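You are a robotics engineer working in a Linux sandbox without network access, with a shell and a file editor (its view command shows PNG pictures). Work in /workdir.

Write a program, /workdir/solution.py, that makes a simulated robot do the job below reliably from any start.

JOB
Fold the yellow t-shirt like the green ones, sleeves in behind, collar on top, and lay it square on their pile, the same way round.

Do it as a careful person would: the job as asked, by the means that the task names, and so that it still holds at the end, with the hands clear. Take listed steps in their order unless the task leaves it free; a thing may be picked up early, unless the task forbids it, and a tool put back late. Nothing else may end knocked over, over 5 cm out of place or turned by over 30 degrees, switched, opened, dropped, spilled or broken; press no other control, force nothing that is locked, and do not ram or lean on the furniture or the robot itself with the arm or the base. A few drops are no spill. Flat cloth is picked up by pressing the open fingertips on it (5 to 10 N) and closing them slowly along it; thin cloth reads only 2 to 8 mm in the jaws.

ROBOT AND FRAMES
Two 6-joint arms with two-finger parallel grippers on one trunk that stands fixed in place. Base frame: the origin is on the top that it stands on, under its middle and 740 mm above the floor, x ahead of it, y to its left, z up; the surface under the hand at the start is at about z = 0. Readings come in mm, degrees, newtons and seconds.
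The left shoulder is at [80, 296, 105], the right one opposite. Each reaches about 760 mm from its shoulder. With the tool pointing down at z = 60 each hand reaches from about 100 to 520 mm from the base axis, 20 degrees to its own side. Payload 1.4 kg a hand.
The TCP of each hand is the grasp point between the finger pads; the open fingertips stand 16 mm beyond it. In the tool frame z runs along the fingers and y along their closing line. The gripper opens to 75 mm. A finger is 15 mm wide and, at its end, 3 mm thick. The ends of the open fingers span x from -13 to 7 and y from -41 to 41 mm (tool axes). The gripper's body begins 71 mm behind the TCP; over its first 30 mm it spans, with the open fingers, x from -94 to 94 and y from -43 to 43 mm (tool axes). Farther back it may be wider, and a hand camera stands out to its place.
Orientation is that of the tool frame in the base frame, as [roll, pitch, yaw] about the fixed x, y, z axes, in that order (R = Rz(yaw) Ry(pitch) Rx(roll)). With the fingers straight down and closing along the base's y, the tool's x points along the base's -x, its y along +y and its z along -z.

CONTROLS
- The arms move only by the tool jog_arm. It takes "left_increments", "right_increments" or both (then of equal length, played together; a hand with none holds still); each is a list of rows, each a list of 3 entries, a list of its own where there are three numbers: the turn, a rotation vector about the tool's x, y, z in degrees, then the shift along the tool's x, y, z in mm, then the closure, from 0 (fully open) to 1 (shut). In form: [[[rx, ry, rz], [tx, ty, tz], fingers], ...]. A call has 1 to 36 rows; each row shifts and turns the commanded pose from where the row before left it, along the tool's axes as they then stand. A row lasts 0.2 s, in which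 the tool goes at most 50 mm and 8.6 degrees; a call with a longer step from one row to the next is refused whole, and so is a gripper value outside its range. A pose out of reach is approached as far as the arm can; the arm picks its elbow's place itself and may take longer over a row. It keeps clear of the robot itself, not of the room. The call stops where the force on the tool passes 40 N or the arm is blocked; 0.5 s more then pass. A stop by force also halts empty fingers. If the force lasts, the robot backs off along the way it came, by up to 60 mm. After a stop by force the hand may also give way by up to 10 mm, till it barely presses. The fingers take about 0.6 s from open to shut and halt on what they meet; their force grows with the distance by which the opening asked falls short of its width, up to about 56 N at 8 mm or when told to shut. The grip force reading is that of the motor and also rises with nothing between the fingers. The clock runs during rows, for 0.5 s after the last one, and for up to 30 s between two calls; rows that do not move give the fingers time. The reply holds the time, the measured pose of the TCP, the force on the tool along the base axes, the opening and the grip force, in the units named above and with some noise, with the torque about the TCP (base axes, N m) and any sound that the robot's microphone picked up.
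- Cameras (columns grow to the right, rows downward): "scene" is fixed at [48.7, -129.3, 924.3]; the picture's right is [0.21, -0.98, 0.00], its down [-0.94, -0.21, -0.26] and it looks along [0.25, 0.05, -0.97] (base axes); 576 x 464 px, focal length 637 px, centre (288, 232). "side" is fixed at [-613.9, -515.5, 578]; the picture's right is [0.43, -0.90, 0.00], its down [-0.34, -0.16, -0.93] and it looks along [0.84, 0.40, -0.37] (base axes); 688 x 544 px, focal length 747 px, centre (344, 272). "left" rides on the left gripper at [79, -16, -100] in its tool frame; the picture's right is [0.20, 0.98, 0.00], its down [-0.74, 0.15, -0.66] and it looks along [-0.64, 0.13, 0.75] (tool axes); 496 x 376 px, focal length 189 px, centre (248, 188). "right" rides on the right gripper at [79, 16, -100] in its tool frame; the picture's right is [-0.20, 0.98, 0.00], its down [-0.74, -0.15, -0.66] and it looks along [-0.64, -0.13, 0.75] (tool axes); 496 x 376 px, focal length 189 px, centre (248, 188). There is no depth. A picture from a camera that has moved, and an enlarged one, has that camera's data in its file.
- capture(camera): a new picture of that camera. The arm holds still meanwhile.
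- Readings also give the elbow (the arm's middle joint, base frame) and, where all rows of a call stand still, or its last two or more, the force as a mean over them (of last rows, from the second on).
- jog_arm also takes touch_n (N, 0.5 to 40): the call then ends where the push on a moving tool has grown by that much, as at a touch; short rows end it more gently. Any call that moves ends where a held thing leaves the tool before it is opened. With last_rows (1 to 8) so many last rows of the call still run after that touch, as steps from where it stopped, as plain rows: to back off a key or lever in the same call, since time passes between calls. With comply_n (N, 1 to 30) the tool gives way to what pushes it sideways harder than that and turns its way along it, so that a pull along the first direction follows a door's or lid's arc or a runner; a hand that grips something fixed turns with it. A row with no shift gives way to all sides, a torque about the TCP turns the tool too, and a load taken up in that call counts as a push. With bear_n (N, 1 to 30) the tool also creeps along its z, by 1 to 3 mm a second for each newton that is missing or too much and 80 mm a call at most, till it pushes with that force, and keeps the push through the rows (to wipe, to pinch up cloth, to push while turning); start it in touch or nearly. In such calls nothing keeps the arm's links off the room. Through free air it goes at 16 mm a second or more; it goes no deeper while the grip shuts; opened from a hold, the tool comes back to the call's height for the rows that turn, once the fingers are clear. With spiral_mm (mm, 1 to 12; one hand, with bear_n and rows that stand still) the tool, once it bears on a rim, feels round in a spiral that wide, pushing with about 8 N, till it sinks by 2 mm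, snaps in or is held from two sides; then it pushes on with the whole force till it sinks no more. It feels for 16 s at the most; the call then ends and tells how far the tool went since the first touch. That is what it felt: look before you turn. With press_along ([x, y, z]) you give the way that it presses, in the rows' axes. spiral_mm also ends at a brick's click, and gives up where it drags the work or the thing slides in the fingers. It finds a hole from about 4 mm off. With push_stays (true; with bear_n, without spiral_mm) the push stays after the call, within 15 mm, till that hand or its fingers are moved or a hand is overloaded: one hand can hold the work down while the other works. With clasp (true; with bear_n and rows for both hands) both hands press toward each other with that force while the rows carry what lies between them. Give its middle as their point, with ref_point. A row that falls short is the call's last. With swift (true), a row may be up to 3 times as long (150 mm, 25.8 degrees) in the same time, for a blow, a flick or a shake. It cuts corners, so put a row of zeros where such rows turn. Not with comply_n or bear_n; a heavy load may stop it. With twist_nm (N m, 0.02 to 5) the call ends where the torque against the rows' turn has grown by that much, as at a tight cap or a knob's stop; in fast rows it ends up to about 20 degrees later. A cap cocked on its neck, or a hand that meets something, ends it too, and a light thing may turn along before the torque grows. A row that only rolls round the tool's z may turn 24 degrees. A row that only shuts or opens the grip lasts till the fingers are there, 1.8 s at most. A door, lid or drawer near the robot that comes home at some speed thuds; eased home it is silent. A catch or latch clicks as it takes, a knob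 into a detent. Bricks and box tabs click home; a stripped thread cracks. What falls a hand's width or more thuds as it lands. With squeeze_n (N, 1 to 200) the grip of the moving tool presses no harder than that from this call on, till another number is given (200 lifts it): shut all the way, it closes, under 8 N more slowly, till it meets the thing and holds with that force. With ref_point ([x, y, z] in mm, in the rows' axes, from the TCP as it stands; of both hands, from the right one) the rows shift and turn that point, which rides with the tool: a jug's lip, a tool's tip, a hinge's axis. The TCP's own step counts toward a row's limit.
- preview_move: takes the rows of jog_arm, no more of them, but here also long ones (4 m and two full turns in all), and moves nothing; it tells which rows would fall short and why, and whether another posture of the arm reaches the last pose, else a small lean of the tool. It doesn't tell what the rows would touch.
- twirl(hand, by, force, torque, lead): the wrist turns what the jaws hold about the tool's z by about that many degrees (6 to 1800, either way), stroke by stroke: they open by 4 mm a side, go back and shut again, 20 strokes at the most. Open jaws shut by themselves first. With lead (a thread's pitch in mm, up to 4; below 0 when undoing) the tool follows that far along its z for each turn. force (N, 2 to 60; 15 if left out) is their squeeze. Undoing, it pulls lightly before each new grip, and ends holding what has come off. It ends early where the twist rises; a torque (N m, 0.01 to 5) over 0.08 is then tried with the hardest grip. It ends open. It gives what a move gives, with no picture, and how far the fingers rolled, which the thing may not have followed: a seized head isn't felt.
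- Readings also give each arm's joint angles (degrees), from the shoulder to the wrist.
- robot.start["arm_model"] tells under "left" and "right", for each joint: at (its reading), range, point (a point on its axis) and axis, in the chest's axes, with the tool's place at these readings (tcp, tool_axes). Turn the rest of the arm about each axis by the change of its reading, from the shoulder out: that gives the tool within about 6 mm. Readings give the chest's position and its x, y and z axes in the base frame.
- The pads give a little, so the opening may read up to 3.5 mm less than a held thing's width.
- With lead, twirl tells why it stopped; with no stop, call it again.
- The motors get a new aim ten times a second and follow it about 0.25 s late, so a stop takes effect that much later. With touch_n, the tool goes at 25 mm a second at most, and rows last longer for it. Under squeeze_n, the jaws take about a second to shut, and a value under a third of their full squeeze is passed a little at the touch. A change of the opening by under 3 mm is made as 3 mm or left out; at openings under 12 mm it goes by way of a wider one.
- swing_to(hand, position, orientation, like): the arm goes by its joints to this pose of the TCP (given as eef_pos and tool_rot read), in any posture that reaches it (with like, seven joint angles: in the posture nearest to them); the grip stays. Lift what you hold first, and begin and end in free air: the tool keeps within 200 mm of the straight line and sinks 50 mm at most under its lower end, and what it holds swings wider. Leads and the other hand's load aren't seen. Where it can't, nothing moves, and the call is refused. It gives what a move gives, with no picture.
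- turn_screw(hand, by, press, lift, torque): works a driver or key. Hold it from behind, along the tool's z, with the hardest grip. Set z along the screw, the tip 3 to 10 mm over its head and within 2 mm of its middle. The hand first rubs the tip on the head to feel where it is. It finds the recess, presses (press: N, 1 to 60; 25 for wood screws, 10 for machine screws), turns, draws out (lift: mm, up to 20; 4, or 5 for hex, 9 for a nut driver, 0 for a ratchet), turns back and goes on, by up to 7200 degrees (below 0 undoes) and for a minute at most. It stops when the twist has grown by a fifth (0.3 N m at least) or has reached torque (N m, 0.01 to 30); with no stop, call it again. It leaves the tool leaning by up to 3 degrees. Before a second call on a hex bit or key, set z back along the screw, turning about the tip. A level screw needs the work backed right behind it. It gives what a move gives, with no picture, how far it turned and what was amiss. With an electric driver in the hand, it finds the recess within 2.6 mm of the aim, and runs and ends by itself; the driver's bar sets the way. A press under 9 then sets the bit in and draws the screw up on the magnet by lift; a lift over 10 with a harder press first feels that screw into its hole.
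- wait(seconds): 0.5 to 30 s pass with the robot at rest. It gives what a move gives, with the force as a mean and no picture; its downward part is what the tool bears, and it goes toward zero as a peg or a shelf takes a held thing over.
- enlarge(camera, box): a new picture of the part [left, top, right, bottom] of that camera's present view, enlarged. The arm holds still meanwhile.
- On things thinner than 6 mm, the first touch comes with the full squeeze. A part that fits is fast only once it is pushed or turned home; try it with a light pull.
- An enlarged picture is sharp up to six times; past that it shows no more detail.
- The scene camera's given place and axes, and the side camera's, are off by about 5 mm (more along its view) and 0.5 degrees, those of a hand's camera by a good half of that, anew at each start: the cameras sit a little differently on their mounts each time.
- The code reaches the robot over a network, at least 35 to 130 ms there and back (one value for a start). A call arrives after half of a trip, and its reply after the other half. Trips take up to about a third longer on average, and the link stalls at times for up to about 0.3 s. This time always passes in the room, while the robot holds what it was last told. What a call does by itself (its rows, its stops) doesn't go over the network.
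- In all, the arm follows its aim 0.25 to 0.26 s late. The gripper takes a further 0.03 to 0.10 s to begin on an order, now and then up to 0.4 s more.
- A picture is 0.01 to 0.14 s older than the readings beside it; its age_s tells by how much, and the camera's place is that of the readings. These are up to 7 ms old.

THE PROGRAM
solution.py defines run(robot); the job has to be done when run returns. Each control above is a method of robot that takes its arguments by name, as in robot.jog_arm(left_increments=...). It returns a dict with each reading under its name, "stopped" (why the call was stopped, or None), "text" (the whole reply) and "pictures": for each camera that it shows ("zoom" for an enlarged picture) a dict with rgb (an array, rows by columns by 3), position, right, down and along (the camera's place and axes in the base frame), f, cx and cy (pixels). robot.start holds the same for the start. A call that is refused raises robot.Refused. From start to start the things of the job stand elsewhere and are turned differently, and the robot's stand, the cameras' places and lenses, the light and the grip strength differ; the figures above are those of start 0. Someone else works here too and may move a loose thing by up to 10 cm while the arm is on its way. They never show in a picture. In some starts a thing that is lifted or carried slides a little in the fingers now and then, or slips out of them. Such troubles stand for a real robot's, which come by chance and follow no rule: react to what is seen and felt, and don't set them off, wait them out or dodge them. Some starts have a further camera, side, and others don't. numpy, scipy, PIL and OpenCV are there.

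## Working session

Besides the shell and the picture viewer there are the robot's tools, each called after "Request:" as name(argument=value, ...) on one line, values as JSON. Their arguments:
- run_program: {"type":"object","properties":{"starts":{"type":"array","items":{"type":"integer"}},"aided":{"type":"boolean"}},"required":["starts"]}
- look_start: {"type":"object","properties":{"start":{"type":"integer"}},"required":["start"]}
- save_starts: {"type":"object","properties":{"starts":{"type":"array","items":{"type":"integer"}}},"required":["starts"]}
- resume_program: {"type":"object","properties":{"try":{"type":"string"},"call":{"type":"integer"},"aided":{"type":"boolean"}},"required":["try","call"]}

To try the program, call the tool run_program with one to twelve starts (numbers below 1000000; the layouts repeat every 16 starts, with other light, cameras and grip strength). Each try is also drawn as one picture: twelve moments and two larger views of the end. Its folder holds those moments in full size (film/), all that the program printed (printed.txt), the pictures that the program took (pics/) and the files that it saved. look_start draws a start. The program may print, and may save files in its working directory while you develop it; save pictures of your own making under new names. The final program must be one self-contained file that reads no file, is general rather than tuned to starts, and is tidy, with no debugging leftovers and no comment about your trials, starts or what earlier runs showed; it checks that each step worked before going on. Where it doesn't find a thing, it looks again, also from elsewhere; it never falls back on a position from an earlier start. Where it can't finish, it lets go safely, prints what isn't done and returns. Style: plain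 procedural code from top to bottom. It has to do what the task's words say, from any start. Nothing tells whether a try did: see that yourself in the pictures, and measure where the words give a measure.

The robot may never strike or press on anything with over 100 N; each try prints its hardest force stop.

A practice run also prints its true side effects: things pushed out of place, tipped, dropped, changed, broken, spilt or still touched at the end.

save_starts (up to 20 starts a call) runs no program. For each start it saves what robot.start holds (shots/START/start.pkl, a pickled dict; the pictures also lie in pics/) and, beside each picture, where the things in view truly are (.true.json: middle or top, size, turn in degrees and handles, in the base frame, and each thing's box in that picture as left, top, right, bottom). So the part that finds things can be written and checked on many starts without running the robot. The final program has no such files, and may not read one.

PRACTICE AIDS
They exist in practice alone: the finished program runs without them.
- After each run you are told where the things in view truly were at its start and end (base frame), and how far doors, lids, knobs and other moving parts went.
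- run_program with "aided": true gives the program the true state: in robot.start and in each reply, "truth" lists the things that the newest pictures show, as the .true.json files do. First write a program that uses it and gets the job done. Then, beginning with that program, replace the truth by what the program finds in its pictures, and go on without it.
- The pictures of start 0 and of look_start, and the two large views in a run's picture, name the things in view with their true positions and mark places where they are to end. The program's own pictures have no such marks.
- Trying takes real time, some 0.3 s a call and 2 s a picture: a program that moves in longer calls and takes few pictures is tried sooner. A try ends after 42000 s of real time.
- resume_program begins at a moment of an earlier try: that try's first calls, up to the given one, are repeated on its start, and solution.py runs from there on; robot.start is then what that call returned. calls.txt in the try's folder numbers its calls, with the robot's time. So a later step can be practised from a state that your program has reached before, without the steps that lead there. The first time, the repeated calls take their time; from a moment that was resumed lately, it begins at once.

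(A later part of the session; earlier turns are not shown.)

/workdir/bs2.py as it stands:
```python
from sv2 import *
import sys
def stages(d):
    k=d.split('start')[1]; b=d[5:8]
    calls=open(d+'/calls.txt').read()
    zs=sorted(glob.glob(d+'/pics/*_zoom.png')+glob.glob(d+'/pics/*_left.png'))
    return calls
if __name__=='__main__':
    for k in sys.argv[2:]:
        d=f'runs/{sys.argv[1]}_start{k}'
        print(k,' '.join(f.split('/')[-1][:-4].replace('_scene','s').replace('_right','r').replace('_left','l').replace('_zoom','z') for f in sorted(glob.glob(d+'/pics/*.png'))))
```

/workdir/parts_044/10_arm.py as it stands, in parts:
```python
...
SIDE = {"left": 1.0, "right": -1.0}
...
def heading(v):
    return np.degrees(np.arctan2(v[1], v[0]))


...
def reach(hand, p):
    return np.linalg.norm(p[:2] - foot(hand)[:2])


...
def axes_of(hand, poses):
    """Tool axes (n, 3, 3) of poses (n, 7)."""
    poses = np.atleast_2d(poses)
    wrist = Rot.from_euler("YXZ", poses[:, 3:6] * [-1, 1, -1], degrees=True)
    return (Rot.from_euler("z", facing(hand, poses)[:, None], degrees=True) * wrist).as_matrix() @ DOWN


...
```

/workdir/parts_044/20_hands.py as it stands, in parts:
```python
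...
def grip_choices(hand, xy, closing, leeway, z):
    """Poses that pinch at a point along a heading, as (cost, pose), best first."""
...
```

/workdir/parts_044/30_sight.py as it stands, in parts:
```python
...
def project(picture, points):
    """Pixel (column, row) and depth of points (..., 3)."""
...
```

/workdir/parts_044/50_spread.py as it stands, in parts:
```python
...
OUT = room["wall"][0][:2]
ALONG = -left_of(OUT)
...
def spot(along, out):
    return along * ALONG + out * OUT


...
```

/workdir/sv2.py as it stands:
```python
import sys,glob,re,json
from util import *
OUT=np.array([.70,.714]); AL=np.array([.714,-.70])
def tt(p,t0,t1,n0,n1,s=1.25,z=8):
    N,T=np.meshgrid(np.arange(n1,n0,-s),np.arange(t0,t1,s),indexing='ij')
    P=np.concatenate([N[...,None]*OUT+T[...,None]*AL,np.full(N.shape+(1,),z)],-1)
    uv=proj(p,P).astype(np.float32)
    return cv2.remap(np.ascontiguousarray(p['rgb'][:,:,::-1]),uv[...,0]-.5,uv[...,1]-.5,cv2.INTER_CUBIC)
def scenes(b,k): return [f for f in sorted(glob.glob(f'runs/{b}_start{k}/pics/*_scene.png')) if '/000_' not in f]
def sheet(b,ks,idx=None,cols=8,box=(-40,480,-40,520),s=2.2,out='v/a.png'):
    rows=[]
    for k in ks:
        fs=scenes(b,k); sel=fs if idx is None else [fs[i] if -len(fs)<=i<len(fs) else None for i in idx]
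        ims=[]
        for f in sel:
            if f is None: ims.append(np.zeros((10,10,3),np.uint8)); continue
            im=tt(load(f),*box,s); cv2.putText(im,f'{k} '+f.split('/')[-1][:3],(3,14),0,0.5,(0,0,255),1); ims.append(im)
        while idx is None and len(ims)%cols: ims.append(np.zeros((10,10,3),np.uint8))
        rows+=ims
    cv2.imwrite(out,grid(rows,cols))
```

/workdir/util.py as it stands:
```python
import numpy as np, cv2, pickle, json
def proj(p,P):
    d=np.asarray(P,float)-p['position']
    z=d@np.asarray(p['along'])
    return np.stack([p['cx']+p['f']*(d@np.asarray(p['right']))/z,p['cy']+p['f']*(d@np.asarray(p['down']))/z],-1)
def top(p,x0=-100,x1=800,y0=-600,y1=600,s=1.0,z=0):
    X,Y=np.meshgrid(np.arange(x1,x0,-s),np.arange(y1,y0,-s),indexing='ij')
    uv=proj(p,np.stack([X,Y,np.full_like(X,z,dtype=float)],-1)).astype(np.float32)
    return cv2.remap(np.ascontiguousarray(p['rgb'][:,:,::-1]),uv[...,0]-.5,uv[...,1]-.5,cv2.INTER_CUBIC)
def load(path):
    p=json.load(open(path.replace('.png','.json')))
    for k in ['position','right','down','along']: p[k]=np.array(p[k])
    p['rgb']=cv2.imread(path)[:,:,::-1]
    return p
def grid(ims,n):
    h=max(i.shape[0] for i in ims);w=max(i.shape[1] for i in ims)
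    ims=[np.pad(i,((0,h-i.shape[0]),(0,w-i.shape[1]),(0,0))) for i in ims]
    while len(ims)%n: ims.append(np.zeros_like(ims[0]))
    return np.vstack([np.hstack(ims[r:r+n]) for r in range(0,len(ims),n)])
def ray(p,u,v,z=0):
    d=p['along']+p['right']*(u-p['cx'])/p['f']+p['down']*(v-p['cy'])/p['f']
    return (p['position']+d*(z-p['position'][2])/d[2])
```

View /workdir/v/a.png

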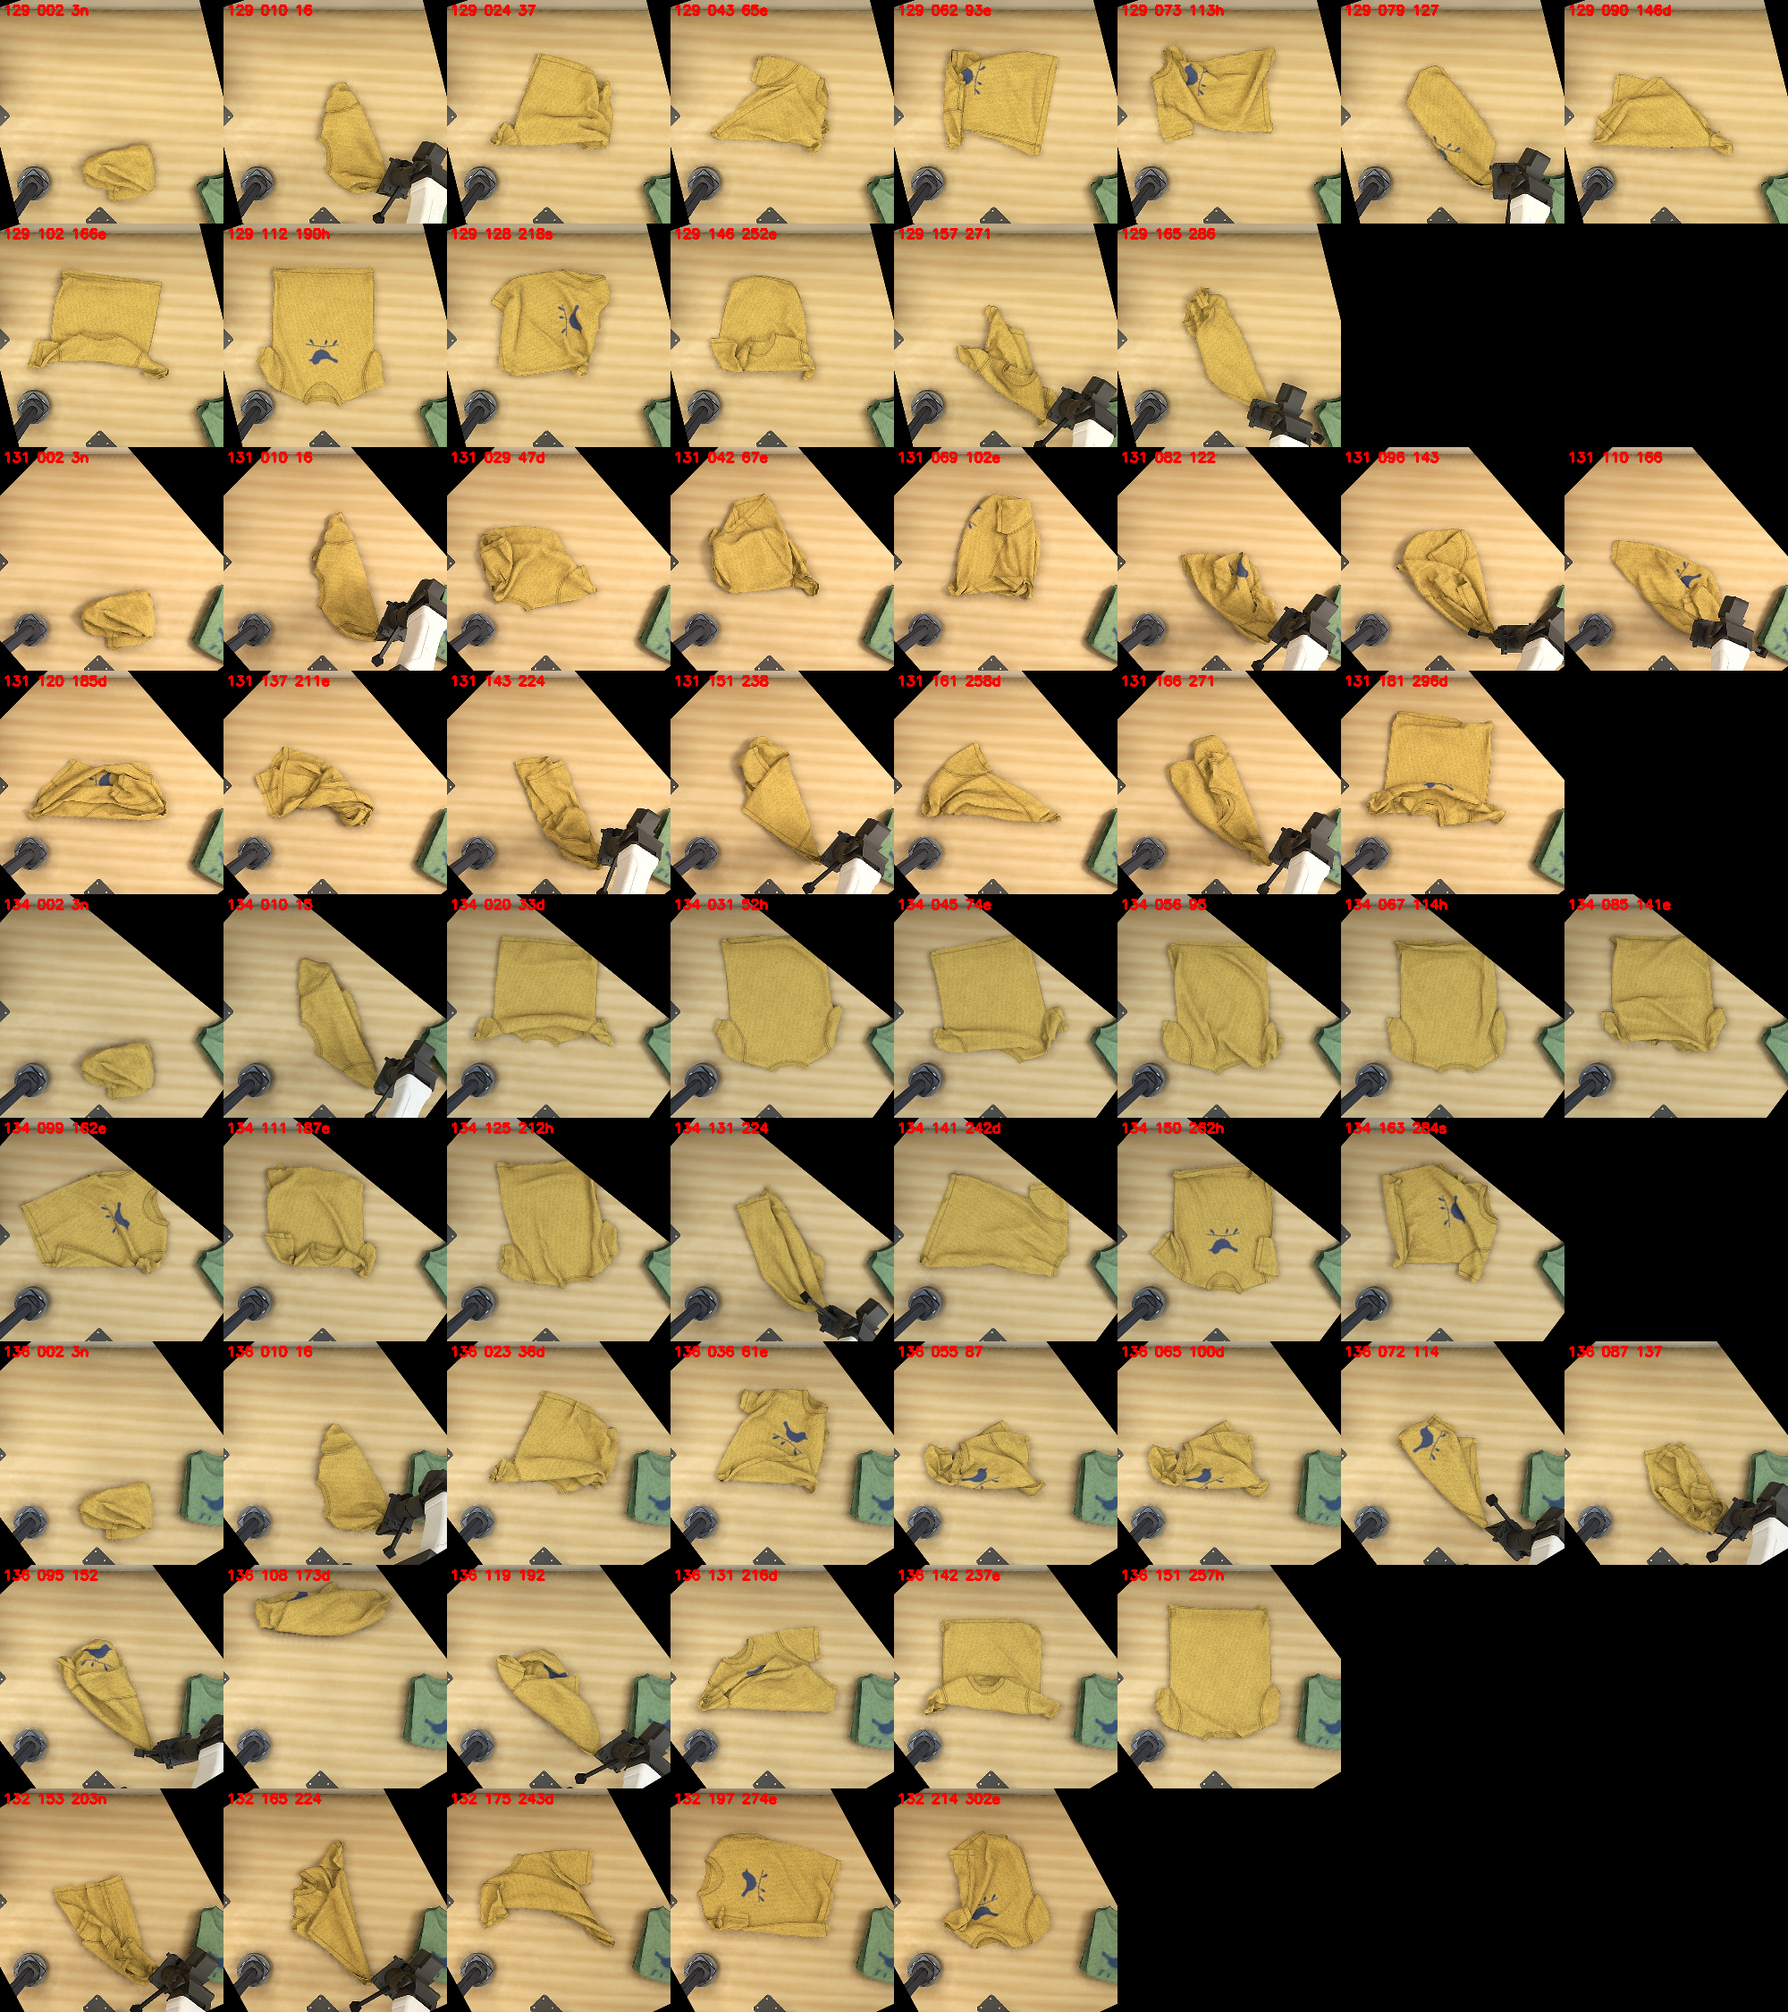

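Request:
save_starts(starts=[200,201,202,203,204,205,206,207,208,209,210,211,212,213,214,215,216,217,218,219])

```text
shots/200: start.pkl, pics/000_scene.true.json, pics/000_right.true.json, pics/000_left.true.json, pics/000_side.true.json
shots/201: start.pkl, pics/000_scene.true.json, pics/000_right.true.json, pics/000_left.true.json, pics/000_side.true.json
shots/202: start.pkl, pics/000_scene.true.json, pics/000_right.true.json, pics/000_left.true.json, pics/000_side.true.json
shots/203: start.pkl, pics/000_scene.true.json, pics/000_right.true.json, pics/000_left.true.json, pics/000_side.true.json
shots/204: start.pkl, pics/000_scene.true.json, pics/000_right.true.json, pics/000_left.true.json, pics/000_side.true.json
shots/205: start.pkl, pics/000_scene.true.json, pics/000_right.true.json, pics/000_left.true.json, pics/000_side.true.json
shots/206: start.pkl, pics/000_scene.true.json, pics/000_right.true.json, pics/000_left.true.json, pics/000_side.true.json
shots/207: start.pkl, pics/000_scene.true.json, pics/000_right.true.json, pics/000_left.true.json, pics/000_side.true.json
shots/208: start.pkl, pics/000_scene.true.json, pics/000_right.true.json, pics/000_left.true.json, pics/000_side.true.json
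shots/209: start.pkl, pics/000_scene.true.json, pics/000_right.true.json, pics/000_left.true.json, pics/000_side.true.json
shots/210: start.pkl, pics/000_scene.true.json, pics/000_right.true.json, pics/000_left.true.json, pics/000_side.true.json
shots/211: start.pkl, pics/000_scene.true.json, pics/000_right.true.json, pics/000_left.true.json, pics/000_side.true.json
shots/212: start.pkl, pics/000_scene.true.json, pics/000_right.true.json, pics/000_left.true.json, pics/000_side.true.json
shots/213: start.pkl, pics/000_scene.true.json, pics/000_right.true.json, pics/000_left.true.json, pics/000_side.true.json
shots/214: start.pkl, pics/000_scene.true.json, pics/000_right.true.json, pics/000_left.true.json, pics/000_side.true.json
shots/215: start.pkl, pics/000_scene.true.json, pics/000_right.true.json, pics/000_left.true.json, pics/000_side.true.json
shots/216: start.pkl, pics/000_scene.true.json, pics/000_right.true.json, pics/000_left.true.json, pics/000_side.true.json
shots/217: start.pkl, pics/000_scene.true.json, pics/000_right.true.json, pics/000_left.true.json, pics/000_side.true.json
shots/218: start.pkl, pics/000_scene.true.json, pics/000_right.true.json, pics/000_left.true.json, pics/000_side.true.json
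shots/219: start.pkl, pics/000_scene.true.json, pics/000_right.true.json, pics/000_left.true.json, pics/000_side.true.json
```

```bash
cd /workdir; for k in 128 129 130 131 132 133 134 136 137 140 142 143; do echo "== $k"; awk '/^LOOK/{n++} n==1' runs/044_start$k/log.txt | grep -v green | cut -c1-230 | head -9; done
```

```text
== 128
LOOK 2.4 area 30 print 0 ['none']
  hover 5.1 r [159,-180,44,-12,0,-6] e[-7,-4,7] gap 60.8
  pinch 8.9 r [175,-175,20,-9,-1,-7] e[-2,4,5] gap 3.8
   truth [[[296,-33,2],[299,-79,19],[247,-281,23],[391,50,4]],[216,-88,3],0.34,50,[[175,-197,3],[279,-281,26],[407,49,8],[356,47,9]]]
  hover 18.7 l [385,41,30,4,-1,0] e[-6,2,10] gap 36.9
  pinch 22.0 l [388,33,4,6,-1,0] e[3,-2,21] gap 3.0
  widen 341 327
  widen 361 342
  widen 381 368
== 129
LOOK 2.7 area 30 print 0 ['none']
  hover 5.6 r [159,-184,42,-12,0,-6] e[-8,-6,5] gap 61.1
  pinch 9.0 r [174,-179,21,-10,-1,-7] e[-3,1,6] gap 3.6
   truth [[[290,-48,2],[287,-77,29],[248,-284,9],[393,35,2]],[217,-89,2],0.33,45,[[186,-231,8],[266,-288,17],[418,27,3],[363,44,6]]]
  hover 19.2 l [388,35,31,4,0,-5] e[-4,5,11] gap 36.9
  pinch 22.6 l [388,22,5,6,-1,-7] e[1,-2,22] gap 2.6
  widen 331 320
  widen 351 337
  widen 371 353
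== 130
LOOK 2.7 area 30 print 0 ['none']
  hover 5.5 r [158,-183,43,-11,0,-6] e[-6,-3,6] gap 61.2
  pinch 9.0 r [173,-180,20,-10,-1,-7] e[-1,4,5] gap 3.5
   truth [[[268,-55,2],[306,-79,26],[252,-279,23],[375,24,1]],[215,-80,10],0.32,44,[[177,-170,3],[259,-286,10],[422,-5,19],[372,43,11]]]
  hover 19.3 l [367,26,30,0,-1,-33] e[-7,0,10] gap 36.7
  pinch 22.8 l [370,17,5,1,-2,-34] e[-4,-3,21] gap 5.5
  THICK ['left']
  hover 26.4 l [366,13,33,0,-1,-33] e[-6,4,13] gap 27.7
  pinch 30.3 l [369,4,6,1,-1,-33] e[-2,4,22] gap 2.3
== 131
LOOK 2.6 area 31 print 0 ['none']
  hover 5.3 r [162,-182,48,-11,0,-6] e[-7,-3,11] gap 60.8
  pinch 9.3 r [177,-179,21,-9,-1,-7] e[-1,2,6] gap 1.8
   truth [[[295,34,2],[321,-46,21],[240,-271,9],[438,78,10]],[234,-46,6],0.34,49,[[185,-211,5],[236,-283,18],[447,66,5],[404,84,18]]]
  hover 19.2 l [304,33,30,-1,-1,-72] e[-4,-1,10] gap 37.1
  pinch 22.6 l [313,23,5,2,-1,-73] e[0,-5,17] gap 5.4
  THICK ['left']
  hover 26.1 l [309,19,35,-1,-1,-73] e[-7,1,15] gap 28.4
  pinch 29.5 l [319,10,5,1,-1,-73] e[-3,-1,18] gap 3.6
== 132
LOOK 2.4 area 31 print 0 ['none']
  hover 5.1 r [160,-185,46,-12,0,-8] e[-6,-7,9] gap 60.6
  pinch 8.4 r [176,-177,22,-9,-1,-8] e[0,2,7] gap 1.8
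   truth [[[380,136,2],[287,-34,1],[246,-272,12],[250,131,1]],[245,-80,2],0.41,45,[[232,-278,26],[259,-272,12],[409,132,8],[224,156,3]]]
  hover 17.6 l [219,150,29,-2,-1,-71] e[-13,6,9] gap 37.2
  pinch 21.0 l [240,134,2,1,-1,-71] e[0,-1,12] gap 3.6
  THICK ['left']
  hover 24.2 l [233,136,27,-2,-1,-71] e[-8,8,7] gap 27.6
  pinch 27.6 l [246,122,2,1,-1,-71] e[-1,2,14] gap 2.4
== 133
LOOK 2.7 area 30 print 0 ['none']
  hover 5.5 r [162,-181,42,-11,0,-6] e[-4,-3,5] gap 61.0
  pinch 9.1 r [173,-180,20,-10,-1,-7] e[-2,2,5] gap 2.6
   truth [[[328,49,2],[314,-1,2],[249,-271,21],[309,190,8]],[189,-34,2],0.42,56,[[242,-278,28],[266,-272,27],[392,113,20],[319,196,7]]]
  hover 18.6 l [310,181,28,-2,-1,-19] e[-8,1,8] gap 37.0
  pinch 22.6 l [321,175,1,1,0,-18] e[4,2,15] gap 2.6
   truth [[[332,268,9],[545,55,10],[372,-196,9],[75,87,13]],[214,-65,2],0.73,37,[[64,79,9],[381,-216,12],[545,55,10],[332,268,9]]]
== 134
LOOK 2.6 area 30 print 0 ['none']
  hover 5.3 r [155,-182,43,-11,0,-6] e[-10,-5,6] gap 60.8
  pinch 8.6 r [172,-176,20,-10,0,-7] e[-4,2,5] gap 2.8
   truth [[[295,33,2],[287,-9,2],[246,-278,20],[359,170,4]],[214,-30,2],0.39,60,[[238,-284,26],[258,-281,25],[414,104,5],[349,169,6]]]
  hover 18.1 l [354,158,29,-1,-1,-11] e[-8,1,9] gap 36.0
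  pinch 21.4 l [363,149,1,1,-1,-12] e[3,-1,16] gap 3.1
   truth [[[354,272,2],[541,43,2],[372,-199,1],[74,105,15]],[222,-46,2],0.71,40,[[366,-215,13],[545,39,10],[354,272,2],[70,100,7]]]
== 136
LOOK 2.8 area 31 print 0 ['none']
  hover 5.6 r [160,-180,45,-12,0,-6] e[-7,-3,8] gap 61.2
  pinch 9.1 r [173,-178,22,-10,-1,-7] e[-4,2,7] gap 3.9
   truth [[[283,-30,2],[302,-91,27],[260,-278,22],[374,44,9]],[206,-99,2],0.33,57,[[169,-197,18],[269,-283,24],[397,27,12],[344,39,9]]]
  hover 19.5 l [378,36,31,-1,-1,-9] e[-3,2,11] gap 36.0
  pinch 22.9 l [379,29,4,1,-1,-10] e[3,0,20] gap 2.4
  widen 334 325
  widen 354 336
   truth [[[435,139,5],[497,-90,4],[349,-171,1],[130,60,23]],[240,-70,2],0.53,58,[[341,-192,12],[504,-97,16],[432,150,5],[121,74,11]]]
== 137
LOOK 2.4 area 30 print 0 ['none']
  hover 5.2 r [158,-183,46,-12,0,-7] e[-9,-5,9] gap 60.9
  pinch 8.6 r [175,-179,21,-10,-1,-7] e[-3,2,6] gap 3.0
   truth [[[340,65,2],[282,-29,1],[240,-282,10],[226,137,1]],[294,-79,2],0.37,45,[[230,-288,29],[238,-290,15],[378,132,17],[201,159,6]]]
  hover 17.9 l [202,150,27,-2,-1,-78] e[-9,4,7] gap 36.6
  pinch 21.3 l [218,136,5,2,-1,-79] e[-1,-4,14] gap 2.4
  widen 416 401
   truth [[[338,256,2],[523,45,2],[371,-202,4],[101,103,10]],[287,-20,2],0.69,34,[[78,88,19],[373,-222,10],[532,50,4],[336,265,7]]]
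== 140
LOOK 2.4 area 30 print 0 ['none']
  hover 5.1 r [159,-178,44,-11,0,-5] e[-8,-4,7] gap 61.4
  pinch 8.5 r [175,-174,21,-10,-1,-7] e[-3,3,6] gap 3.7
   truth [[[312,-63,2],[324,-108,13],[241,-280,10],[400,48,4]],[208,-91,5],0.33,52,[[174,-202,2],[250,-291,14],[414,43,8],[366,52,6]]]
  hover 18.4 l [388,40,28,4,-1,2] e[-7,1,8] gap 36.9
  pinch 22.3 l [391,31,4,7,-2,2] e[2,-5,22] gap 6.5
  THICK ['left']
  hover 26.5 l [377,31,29,4,-1,3] e[-6,4,9] gap 28.2
  pinch 29.8 l [380,22,5,6,-1,3] e[3,0,22] gap 4.7
== 142
LOOK 2.4 area 31 print 0 ['none']
  hover 5.2 r [162,-179,44,-12,0,-6] e[-7,-3,7] gap 61.0
  pinch 8.6 r [176,-177,20,-10,0,-7] e[-3,2,5] gap 3.8
   truth [[[273,21,2],[328,-95,16],[245,-271,11],[424,59,12]],[234,-72,17],0.32,49,[[198,-226,5],[255,-281,13],[424,59,12],[274,33,4]]]
  hover 18.5 l [278,28,31,-1,-1,-63] e[-7,6,11] gap 37.1
  pinch 22.4 l [288,7,4,3,-2,-65] e[0,-7,19] gap 6.1
  THICK ['left']
  hover 25.8 l [283,8,31,-1,-1,-64] e[-6,3,11] gap 28.1
  pinch 29.2 l [291,-5,5,2,-2,-64] e[-1,-2,19] gap 3.1
== 143
LOOK 2.4 area 30 print 0 ['none']
  hover 5.1 r [161,-181,45,-11,0,-6] e[-6,-2,8] gap 60.7
  pinch 8.4 r [174,-178,21,-9,-1,-6] e[-2,4,6] gap 2.6
   truth [[[357,106,2],[345,-45,1],[242,-273,21],[251,110,1]],[300,-69,2],0.39,45,[[237,-278,24],[262,-269,29],[405,142,21],[239,167,4]]]
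  hover 17.6 l [232,159,28,-2,-1,-47] e[-12,4,8] gap 37.0
  pinch 20.9 l [248,145,2,1,-1,-48] e[0,-1,12] gap 3.0
   truth [[[287,267,3],[507,85,2],[369,-193,6],[113,102,30]],[252,-14,2],0.67,47,[[73,82,12],[371,-210,14],[516,91,7],[286,275,10]]]
```

```bash
cd /workdir; cat L.py; python - <<'E'
from L import *
import glob,json
fs=sorted(glob.glob('shots/*/pics/000_scene.png'))+sorted(glob.glob('runs/044*/pics/000_scene.png'))
def margin(p,xy):
    u,_=project(p,np.array([*xy,4.0])); h,w=p['rgb'].shape[:2]
    return min(u[0],u[1],w-u[0],h-u[1])*np.linalg.norm(np.array([*xy,4.])-p['position'])/p['f']
res=[]
for f in fs:
    p=load(f)
    m=[margin(p,spot(*q)) for q in ((373,430),(53,430),(480,110),(-50,110),(213,-10),(228*.714+173*.7,228*.7-173*.714))]
    res.append(m)
    print(f.split('/')[1],p['rgb'].shape[:2],round(p['f']),np.round(p['position']),np.round(p['along'],2),np.round(m))
E
```

```text
import glob,re,pickle,json,numpy as np,cv2
from util import load,grid,top
exec(''.join(open(f).read() for f in sorted(glob.glob('/workdir/parts/[0-7]*.py'))))
def log(*a): print(*a)
def start(i): return pickle.load(open(f'/workdir/shots/{i}/start.pkl','rb'))
def zooms(run): return sorted(glob.glob(f'/workdir/runs/{run}/pics/*zoom.png'))
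0 (464, 576) 637 [  49. -129.  924.] [ 0.25  0.05 -0.97] [ 88. 123. 243. 143. 185. 266.]
1 (464, 576) 637 [ 202. -137.  968.] [ 0.12  0.16 -0.98] [205. 164. 192. 165. 108. 146.]
10 (464, 576) 637 [ 297. -220.  962.] [-0.11  0.23 -0.97] [ 83. 219.  -0. 230. 222. 169.]
11 (464, 576) 637 [ 32. -23. 924.] [ 0.21 -0.01 -0.98] [ 48. 137. 175. 138. 257. 286.]
12 (464, 576) 637 [  68. -141.  930.] [ 0.24  0.06 -0.97] [ 95. 125. 244. 145. 173. 253.]
13 (464, 576) 593 [ 213. -112.  972.] [ 0.07  0.02 -1.  ] [ 82. 159. 281. 209. 228. 303.]
14 (464, 576) 477 [200. -96. 971.] [ 0.01  0.03 -1.  ] [149. 155. 309. 353. 364. 411.]
15 (464, 576) 514 [256. -43. 982.] [ 0.    0.07 -1.  ] [255. 212. 165. 339. 254. 240.]
2 (464, 576) 637 [243. -85. 979.] [ 0.06  0.08 -0.99] [173. 137. 199. 166. 133. 172.]
200 (464, 576) 578 [ 274. -109.  980.] [ 0.03  0.06 -1.  ] [202. 114. 264. 186. 219. 242.]
201 (464, 576) 622 [267. -53. 983.] [-0.05  0.12 -0.99] [141. 234. -21. 271. 185. 137.]
202 (464, 576) 590 [115. -55. 953.] [ 0.16 -0.03 -0.99] [135. 114. 211. 112. 273. 361.]
203 (464, 576) 637 [ 46.  47. 925.] [ 0.24 -0.06 -0.97] [105. 151. 173.  84. 250. 261.]
204 (464, 576) 524 [223.  14. 977.] [ 0.06 -0.01 -1.  ] [165. 277. 273. 182. 325. 357.]
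205 (464, 576) 637 [ 121. -150.  946.] [ 0.17  0.07 -0.98] [ 63. 157. 227. 155. 190. 262.]
206 (464, 576) 637 [ 73.  50. 935.] [ 0.21 -0.06 -0.98] [105. 154. 163.  85. 249. 262.]
207 (464, 576) 567 [ 258. -118.  978.] [-0.05  0.03 -1.  ] [189. 145. 129. 156. 387. 335.]
208 (464, 576) 456 [246. -19. 981.] [ 0.07 -0.02 -1.  ] [290. 330. 366. 198. 362. 447.]
209 (464, 576) 637 [ 52.  32. 929.] [ 0.22 -0.04 -0.97] [ 87. 154. 173.  99. 256. 262.]
210 (464, 576) 600 [274. -98. 982.] [ 0.03  0.03 -1.  ] [116. 122. 256. 166. 208. 255.]
211 (464, 576) 450 [288. -98. 982.] [-0.05  0.13 -0.99] [330. 344. 165. 390. 360. 313.]
212 (464, 576) 637 [  46.   60. 1294.] [ 0.18 -0.05 -0.98] [235. 323. 298. 213. 390. 416.]
213 (464, 576) 532 [251.  67. 975.] [-0.06 -0.08 -1.  ] [155. 108. 212. 340. 291. 327.]
214 (464, 576) 611 [169. -77. 967.] [ 0.14  0.11 -0.98] [175. 216. 166. 217. 125. 184.]
215 (464, 576) 590 [140. -29. 960.] [ 0.08 -0.04 -1.  ] [129. 119. 127. 139. 354. 325.]
216 (464, 576) 545 [315. -90. 984.] [-0.02  0.08 -1.  ] [250. 173. 147. 248. 323. 281.]
217 (464, 576) 637 [ 183. -180.  957.] [ 0.1   0.22 -0.97] [210. 158. 138. 196. 110. 131.]
218 (464, 576) 637 [ 58. -58. 934.] [ 0.19 -0.   -0.98] [ 50. 115. 188. 140. 247. 315.]
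219 (464, 576) 637 [ 491. -170.  958.] [-0.32  0.25 -0.91] [  3. 220. -81. 307. 229. 148.]
3 (464, 576) 479 [241.  66. 974.] [-0.06 -0.13 -0.99] [221.  96. 312. 381. 380. 399.]
4 (464, 576) 637 [129.  96. 947.] [ 0.19 -0.12 -0.97] [198. 172. 163.  36. 232. 268.]
5 (464, 576) 560 [ 303. -119.  981.] [-0.    0.12 -0.99] [248. 157. 144. 269. 258. 236.]
6 (464, 576) 566 [253.  92. 972.] [-0.01 -0.1  -0.99] [183. 104. 197. 286. 251. 246.]
7 (464, 576) 612 [129.  -3. 957.] [ 0.13  0.02 -0.99] [ 73. 219. 184. 159. 235. 274.]
8 (464, 576) 547 [ 326. -104.  984.] [-0.1   0.   -0.99] [ 72. 149. 216. 245. 345. 413.]
9 (464, 576) 478 [157. -34. 965.] [ 0.03 -0.01 -1.  ] [148. 145. 281. 372. 362. 411.]
044_start128 (464, 576) 504 [118. -84. 953.] [ 0.21 -0.01 -0.98] [239. 205. 356. 151. 270. 358.]
044_start129 (464, 576) 637 [152.  73. 957.] [ 0.15 -0.09 -0.98] [173. 171. 148.  54. 237. 270.]
044_start130 (464, 576) 562 [267.  86. 975.] [ 0.03 -0.11 -0.99] [228. 122. 168. 208. 325. 288.]
044_start131 (464, 576) 637 [ 74. -47. 940.] [ 0.16 -0.01 -0.99] [ 39. 110. 164. 146. 267. 314.]
044_start132 (464, 576) 637 [126.  38. 954.] [ 0.14 -0.04 -0.99] [ 91. 159. 148.  99. 253. 264.]
044_start133 (464, 576) 528 [186. -16. 971.] [ 0.01  0.01 -1.  ] [138. 138. 208. 336. 285. 333.]
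044_start134 (464, 576) 637 [256. -25. 982.] [-0.08 -0.01 -1.  ] [-58. 162. 140. 251. 319. 302.]
044_start136 (464, 576) 637 [ 32.  18. 922.] [ 0.24 -0.03 -0.97] [ 83. 151. 182. 104. 250. 265.]
044_start137 (464, 576) 473 [173. -38. 969.] [ 0.01 -0.01 -1.  ] [147. 145. 294. 375. 374. 422.]
044_start140 (464, 576) 574 [ 207. -173.  962.] [ 0.02  0.2  -0.98] [177. 168. 134. 305. 201. 194.]
044_start142 (464, 576) 637 [ 144. -188.  945.] [ 0.19  0.22 -0.96] [215. 200. 180. 159.  87. 132.]
044_start143 (464, 576) 637 [143.  42. 958.] [ 0.13 -0.04 -0.99] [102. 161. 143.  93. 250. 265.]
```

```bash
cd /workdir; python bs2.py 044 133 137 143; for k in 128 133 137 142 143; do echo == $k; awk '/^STRIP/{n++} n>=3 && n<=5' runs/044_start$k/log.txt | grep -v "green\|truth" | cut -c1-200 | head -16; done
```

```text
133 000l 000r 000s 000_side 002s 010s 020s 031s 034l 036r 038l 039r 043s 045s 047s 052s 056l 057r 059l 063s 065s 067s 071s 074l 081l 087r 089r 093s 099s 101r 104r 108l 117r 120s 122z 123r 124l 127z 128r 129l 135r
137 000l 000r 000s 000_side 002s 010s 022s 033s 036l 037r 044r 047s 049s 051s 055s 059l 060r 063s 065s 069s 072l 075l 081r 085s 091s 093r 096r 100l 106r 110s 112z 113r 114l 117z 118r 119l 125r 136r
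143 000l 000r 000s 000_side 002s 010s 020s 031s 034l 035r 039r 041r 045s 047s 049s 053s 056l 058r 061s 063s 065s 069s 072l 078r 082s 088s 090r 093r 097l 103r 106r 109s 111z 112r 113l 116z 117r 118l 124r
== 128
STRIP 114.8 -1.0 [91, 90, 91, 89, 87, 86, 85, 82, 81, 79, 76, 75, 72, 74, 77, 80, 81, 80, 80] 1.0
STRIP 114.8 1.0 [155, 155, 155, 155, 157, 157, 156, 158, 158, 158, 158, 159, 184, 188, 188, 190, 194, 187, 145] 111.0
  hover 118.7 l [533,24,47,26,18,-35] e[-5,1,12] gap 35.0 r [315,-209,28,-2,1,-17] e[-9,-2,8] gap 37.6
  edge left 6.5 [541.  21.  10.]
  edge right -0.5 [ 328. -204.    4.]
  pinch 122.1 l [544,30,9,33,19,-35] e[21,-18,26] gap 0.0 r [322,-199,2,1,-2,-19] e[9,-4,15] gap 1.9
  hover 124.3 l [537,31,48,29,19,-35] e[3,6,14] gap 41.8
  edge left 27.5 [537.  26.  10.]
  edge left 4.5 [540.   1.  12.]
  pinch 130.0 l [542,10,9,37,20,-36] e[22,-19,26] gap 1.9
  past 132.5 [18, 14, 12, 10, 10, 9, 8, 8, 9, 11, 12, 11, 11, 11, 12, 13, 13, 13] [19. 24.]
  past 134.0 [9, 2, 0, 0, 0, 1, -1, 0, 1, 3, 1, 3, 5, 6, 7, 8, 9, 9] [ 0. 15.]
  past 135.4 [11, 2, -1, -3, -2, -2, -1, -2, -3, -2, -1, -2, -3, -2, -1, 0, 1, 1] [-3. -1.]
STRIP 140.0 -1.0 [85, 85, 87, 86, 86, 85, 87, 85, 86, 86, 83, 83, 82, 84, 87, 88, 87, 86, 86] 5.0
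== 133
STRIP 77.2 -1.0 [93, 95, 96, 95, 96, 97, 95, 94, 95, 94, 94, 93, 91, 89, 90, 89, 88, 86, 86, 82] 8.0
STRIP 77.2 1.0 [153, 154, 157, 159, 160, 161, 160, 159, 158, 158, 157, 156, 157, 166, 169, 186, 179, 170, 156, 133] 102.0
  hover 81.3 l [541,20,49,28,23,-40] e[-6,1,13] gap 37.4 r [346,-214,28,-2,1,-26] e[-7,-2,8] gap 37.4
  edge left -9.5 [550.  16.   9.]
  edge right 0.5 [ 356. -210.    4.]
  edge left 5.5 [548.  25.   6.]
  pinch 87.8 l [547,36,4,36,25,-40] e[22,-21,26] gap 2.2 r [349,-204,2,1,-1,-28] e[10,-4,16] gap 1.9
  past 90.1 [3, -11, -14, -15, -16, -16, -11, -8, -5, 0, 3, 6, 9, 12, 15, 17, 17, 19] [-8. 31.]
  past 91.6 [7, -10, -12, -13, -15, -16, -13, -8, -6, -3, -1, 2, 5, 4, 7, 9, 10, 11] [-8. 16.]
  past 93.0 [9, -8, -13, -13, -16, -20, -15, -12, -12, -9, -7, -4, -3, -2, 1, 2, 5, 7] [-8.  4.]
STRIP 98.4 -1.0 [90, 93, 94, 95, 96, 96, 96, 96, 98, 97, 96, 94, 92, 89, 88, 86, 83, 80, 78, 72] 11.0
== 137
STRIP 80.7 -1.0 [88, 90, 90, 89, 89, 90, 90, 89, 88, 88, 87, 86, 84, 85, 86, 88, 88, 89, 89, 89] 7.0
STRIP 80.7 1.0 [154, 158, 159, 158, 158, 159, 159, 159, 159, 160, 159, 159, 165, 174, 180, 178, 173, 166, 152, 127] 95.0
  hover 84.7 l [552,23,53,32,22,-37] e[-5,1,16] gap 37.2 r [334,-204,26,-2,1,-22] e[-12,-3,6] gap 37.2
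  edge left 7.5 [563.  19.  20.]
  edge right 2.5 [ 347. -199.    4.]
  pinch 88.4 l [567,27,20,40,24,-38] e[24,-18,31] gap 1.5 r [341,-194,3,1,-1,-24] e[6,-5,16] gap 2.1
  past 90.8 [8, 10, 9, 9, 9, 9, 10, 9, 8, 9, 9, 9, 7, 7, 6, 3, 2, 0] [16.  5.]
  past 92.3 [-1, 1, 3, 4, 5, 6, 7, 7, 8, 8, 9, 8, 7, 7, 6, 3, 2, 0] [7. 4.]
STRIP 101.6 -1.0 [86, 89, 89, 90, 89, 89, 89, 89, 88, 89, 88, 87, 87, 87, 88, 88, 89, 89, 87, 88] 7.0
== 142
STRIP 108.4 -1.0 [85, 86, 89, 91, 92, 93, 95, 96, 96, 96, 95, 92, 89, 88, 88, 88, 88, 86, 83, 82] 10.0
STRIP 108.4 1.0 [153, 153, 153, 153, 154, 156, 156, 156, 154, 156, 156, 156, 197, 201, 206, 212, 216, 195, 170, 133] 133.0
  hover 112.4 l [540,25,49,30,22,-37] e[-4,3,14] gap 35.1 r [360,-230,25,-1,1,-28] e[-5,2,5] gap 37.8
  edge left -3.5 [546.  22.  11.]
  edge right -5.5 [ 366. -229.    3.]
  edge right -2.5 [ 359. -226.    1.]
  pinch 118.4 l [549,30,8,36,24,-38] e[22,-17,25] gap 1.6 r [353,-220,1,2,-1,-30] e[9,-4,17] gap 4.3
  past 121.4 [0, 0, -2, -4, -6, -8, -13, -9, -8, -9, -9, -8, -7, -6, -5, -6, -5, -4] [-6. -8.]
  past 122.7 [2, 1, -1, -2, -2, -7, -12, -8, -7, -7, -8, -7, -6, -7, -6, -5, -4, -4] [-4. -8.]
STRIP 127.6 -1.0 [84, 86, 90, 90, 92, 93, 96, 95, 96, 96, 94, 91, 89, 87, 88, 88, 89, 86, 84, 82] 9.0
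== 143
STRIP 78.3 -1.0 [92, 95, 95, 94, 96, 94, 95, 93, 94, 91, 88, 87, 86, 86, 88, 87, 88, 88, 89, 86] 6.0
STRIP 78.3 1.0 [158, 160, 162, 161, 160, 162, 160, 161, 160, 161, 161, 160, 180, 193, 187, 184, 181, 180, 177, 135] 110.0
  hover 82.1 l [540,16,46,29,23,-38] e[-6,-2,10] gap 37.4 r [332,-209,30,-2,1,-22] e[-10,-1,10] gap 37.4
  edge left 8.5 [549.  14.  14.]
  edge right 5.5 [ 345. -205.    5.]
  pinch 85.5 l [552,24,13,36,24,-39] e[21,-20,27] gap 1.9 r [338,-198,3,1,0,-24] e[8,-2,16] gap 3.3
  past 87.7 [7, 9, 10, 9, 10, 10, 11, 10, 11, 10, 11, 12, 13, 12, 15, 15, 16, 19] [18. 28.]
  past 89.1 [-1, 2, 3, 3, 4, 3, 4, 7, 6, 7, 8, 7, 5, 4, 5, 4, 5, 6] [6. 9.]
  past 90.3 [-6, -4, -2, -2, -1, -1, 0, 0, 0, 0, -1, 0, -1, 0, 2, 0, 3, 2] [-3.  3.]
STRIP 95.4 -1.0 [92, 94, 95, 94, 96, 95, 94, 93, 92, 92, 89, 87, 85, 87, 88, 87, 89, 88, 88, 88] 7.0
```

```bash
cd /workdir; python fin.py 044 6 133 056l 059l 063S 065S 067S 071S 137 059l 036l 063S 065S 069S 072l 143 056l 034l 061S 063S 065S 069S
```

```text
(no output)
```

View /workdir/v/a.png

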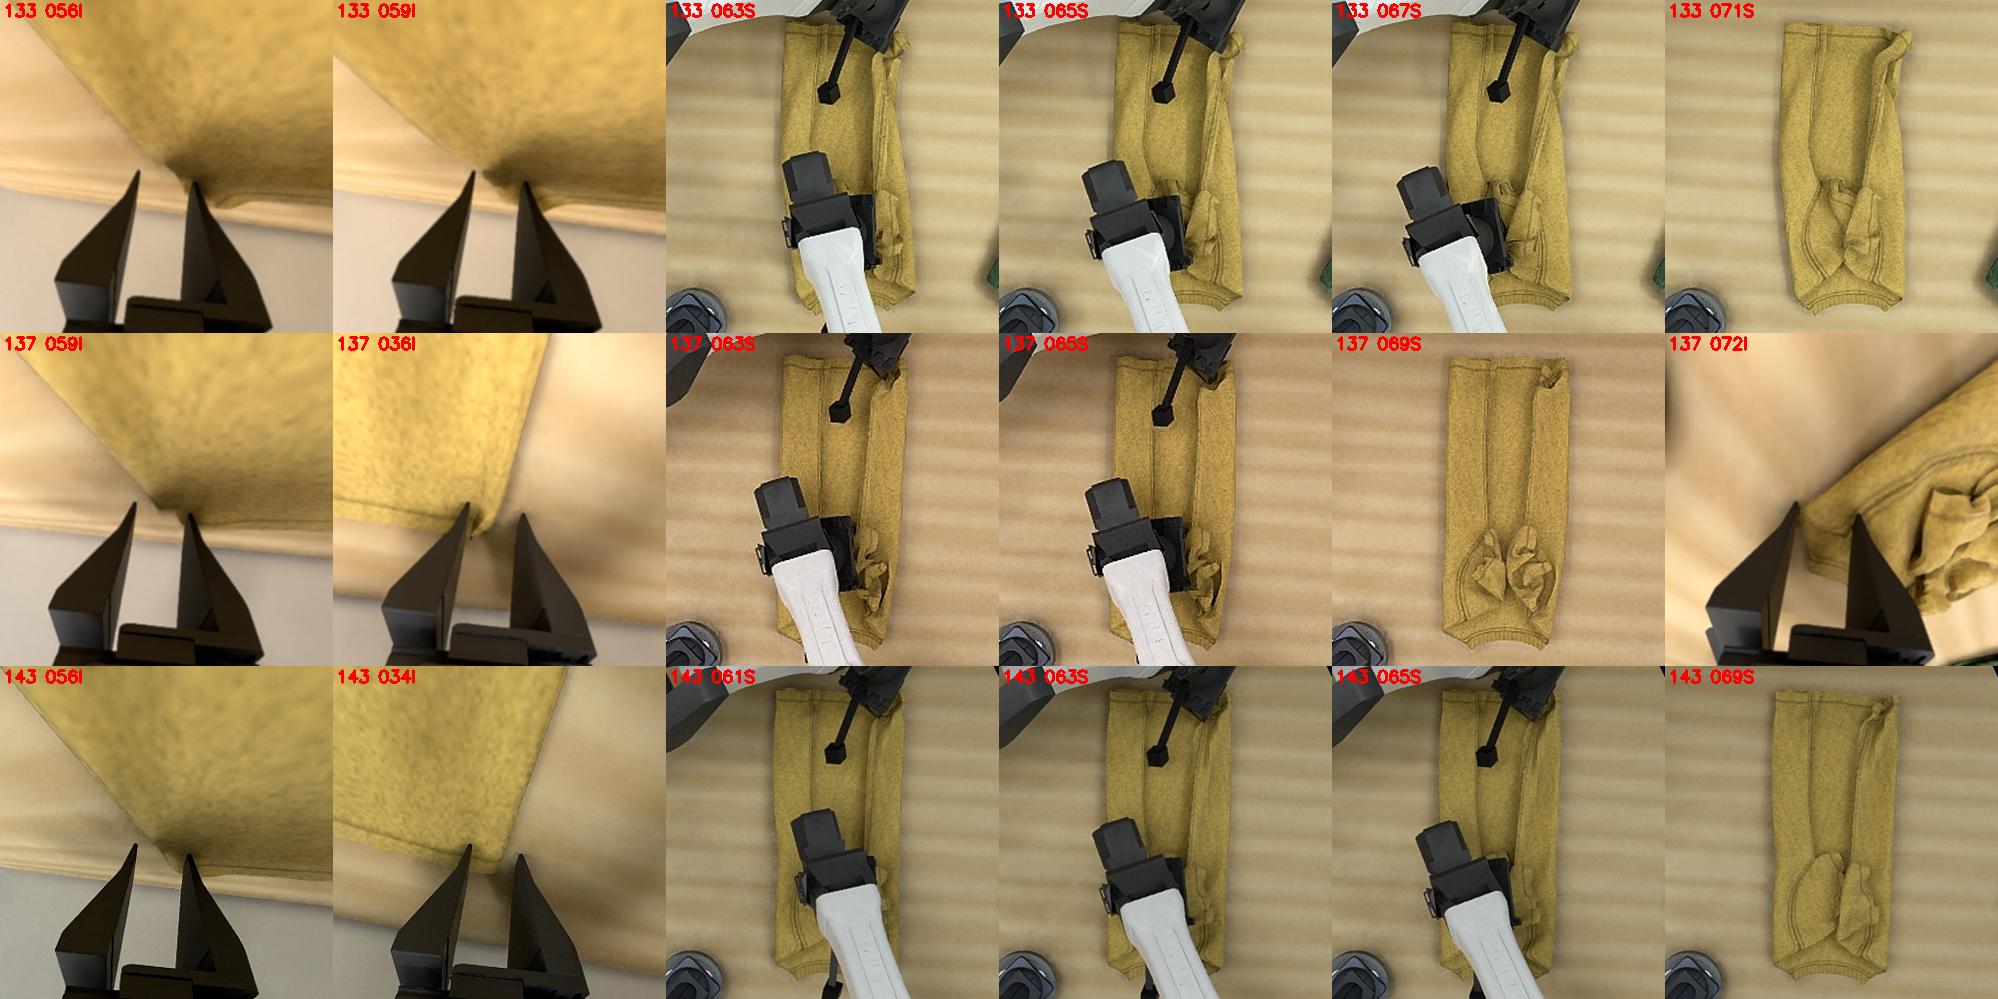

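```bash
cd /workdir; python - <<'E'
from L import *
for p in ([541,20,49,28,23,-40],[552,23,53,32,22,-37],[544,30,9,33,19,-35]):
    A=axes_of('left',np.array(p+[0.]))[0]
    F=np.array([[*ALONG,0],[*OUT,0],[0,0,1]])
    print((F@A).round(2).T.tolist(), round(np.degrees(np.arctan2(*(F@A)[1::-1,1]))))
for t,n in ((353,400),(353,370),(353,340),(330,400),(309,405),(290,400)):
    xy=spot(t,n)
    for h in SIDE:
        g=grip_choices(h,xy,heading(ALONG),30.,0.)
        if g:
            A=axes_of(h,g[0][1])[0]
            print(t,n,h,round(reach(h,xy)),round(g[0][0]),g[0][1][3:6].round(),(F@A)[:,1].round(2),(F@A)[:,2].round(2))
        else: print(t,n,h,round(reach(h,xy)),None)
E
```

```text
[[-0.4, -0.71, -0.58], [-0.86, 0.51, -0.04], [0.32, 0.48, -0.81]] 149
[[-0.39, -0.68, -0.61], [-0.84, 0.54, -0.07], [0.38, 0.49, -0.79]] 147
[[-0.42, -0.68, -0.6], [-0.81, 0.58, -0.09], [0.41, 0.45, -0.79]] 144
353 400 left 540 87 [ 27.  24. -39.] [-0.87  0.5   0.  ] [ 0.29  0.5  -0.82]
353 400 right 581 46 [35. -3.  4.] [-0.97  0.26  0.  ] [ 0.15  0.55 -0.82]
353 370 left 532 88 [ 25.  25. -42.] [-0.87  0.5  -0.  ] [ 0.29  0.5  -0.82]
353 370 right 551 40 [30. -2.  4.] [-0.97  0.26  0.  ] [ 0.13  0.48 -0.87]
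353 340 left 527 89 [ 24.  26. -45.] [-0.87  0.5   0.  ] [ 0.29  0.5  -0.82]
353 340 right 522 34 [25. -2.  4.] [-0.97  0.26  0.  ] [ 0.11  0.41 -0.91]
330 400 left 518 76 [ 11.  17. 123.] [ 0.97 -0.26  0.  ] [ 0.09  0.33 -0.94]
330 400 right 577 44 [35.  4. -6.] [-1. -0.  0.] [-0.    0.57 -0.82]
309 405 left 499 68 [ 19.  17. -40.] [-0.87  0.5  -0.  ] [ 0.21  0.37 -0.91]
309 405 right 580 42 [35.  3. -5.] [-1. -0.  0.] [-0.    0.57 -0.82]
290 400 left 479 52 [  3.  10. 108.] [1. 0. 0.] [-0.    0.17 -0.98]
290 400 right 573 39 [35.  2. -3.] [-1. -0.  0.] [-0.    0.57 -0.82]
```

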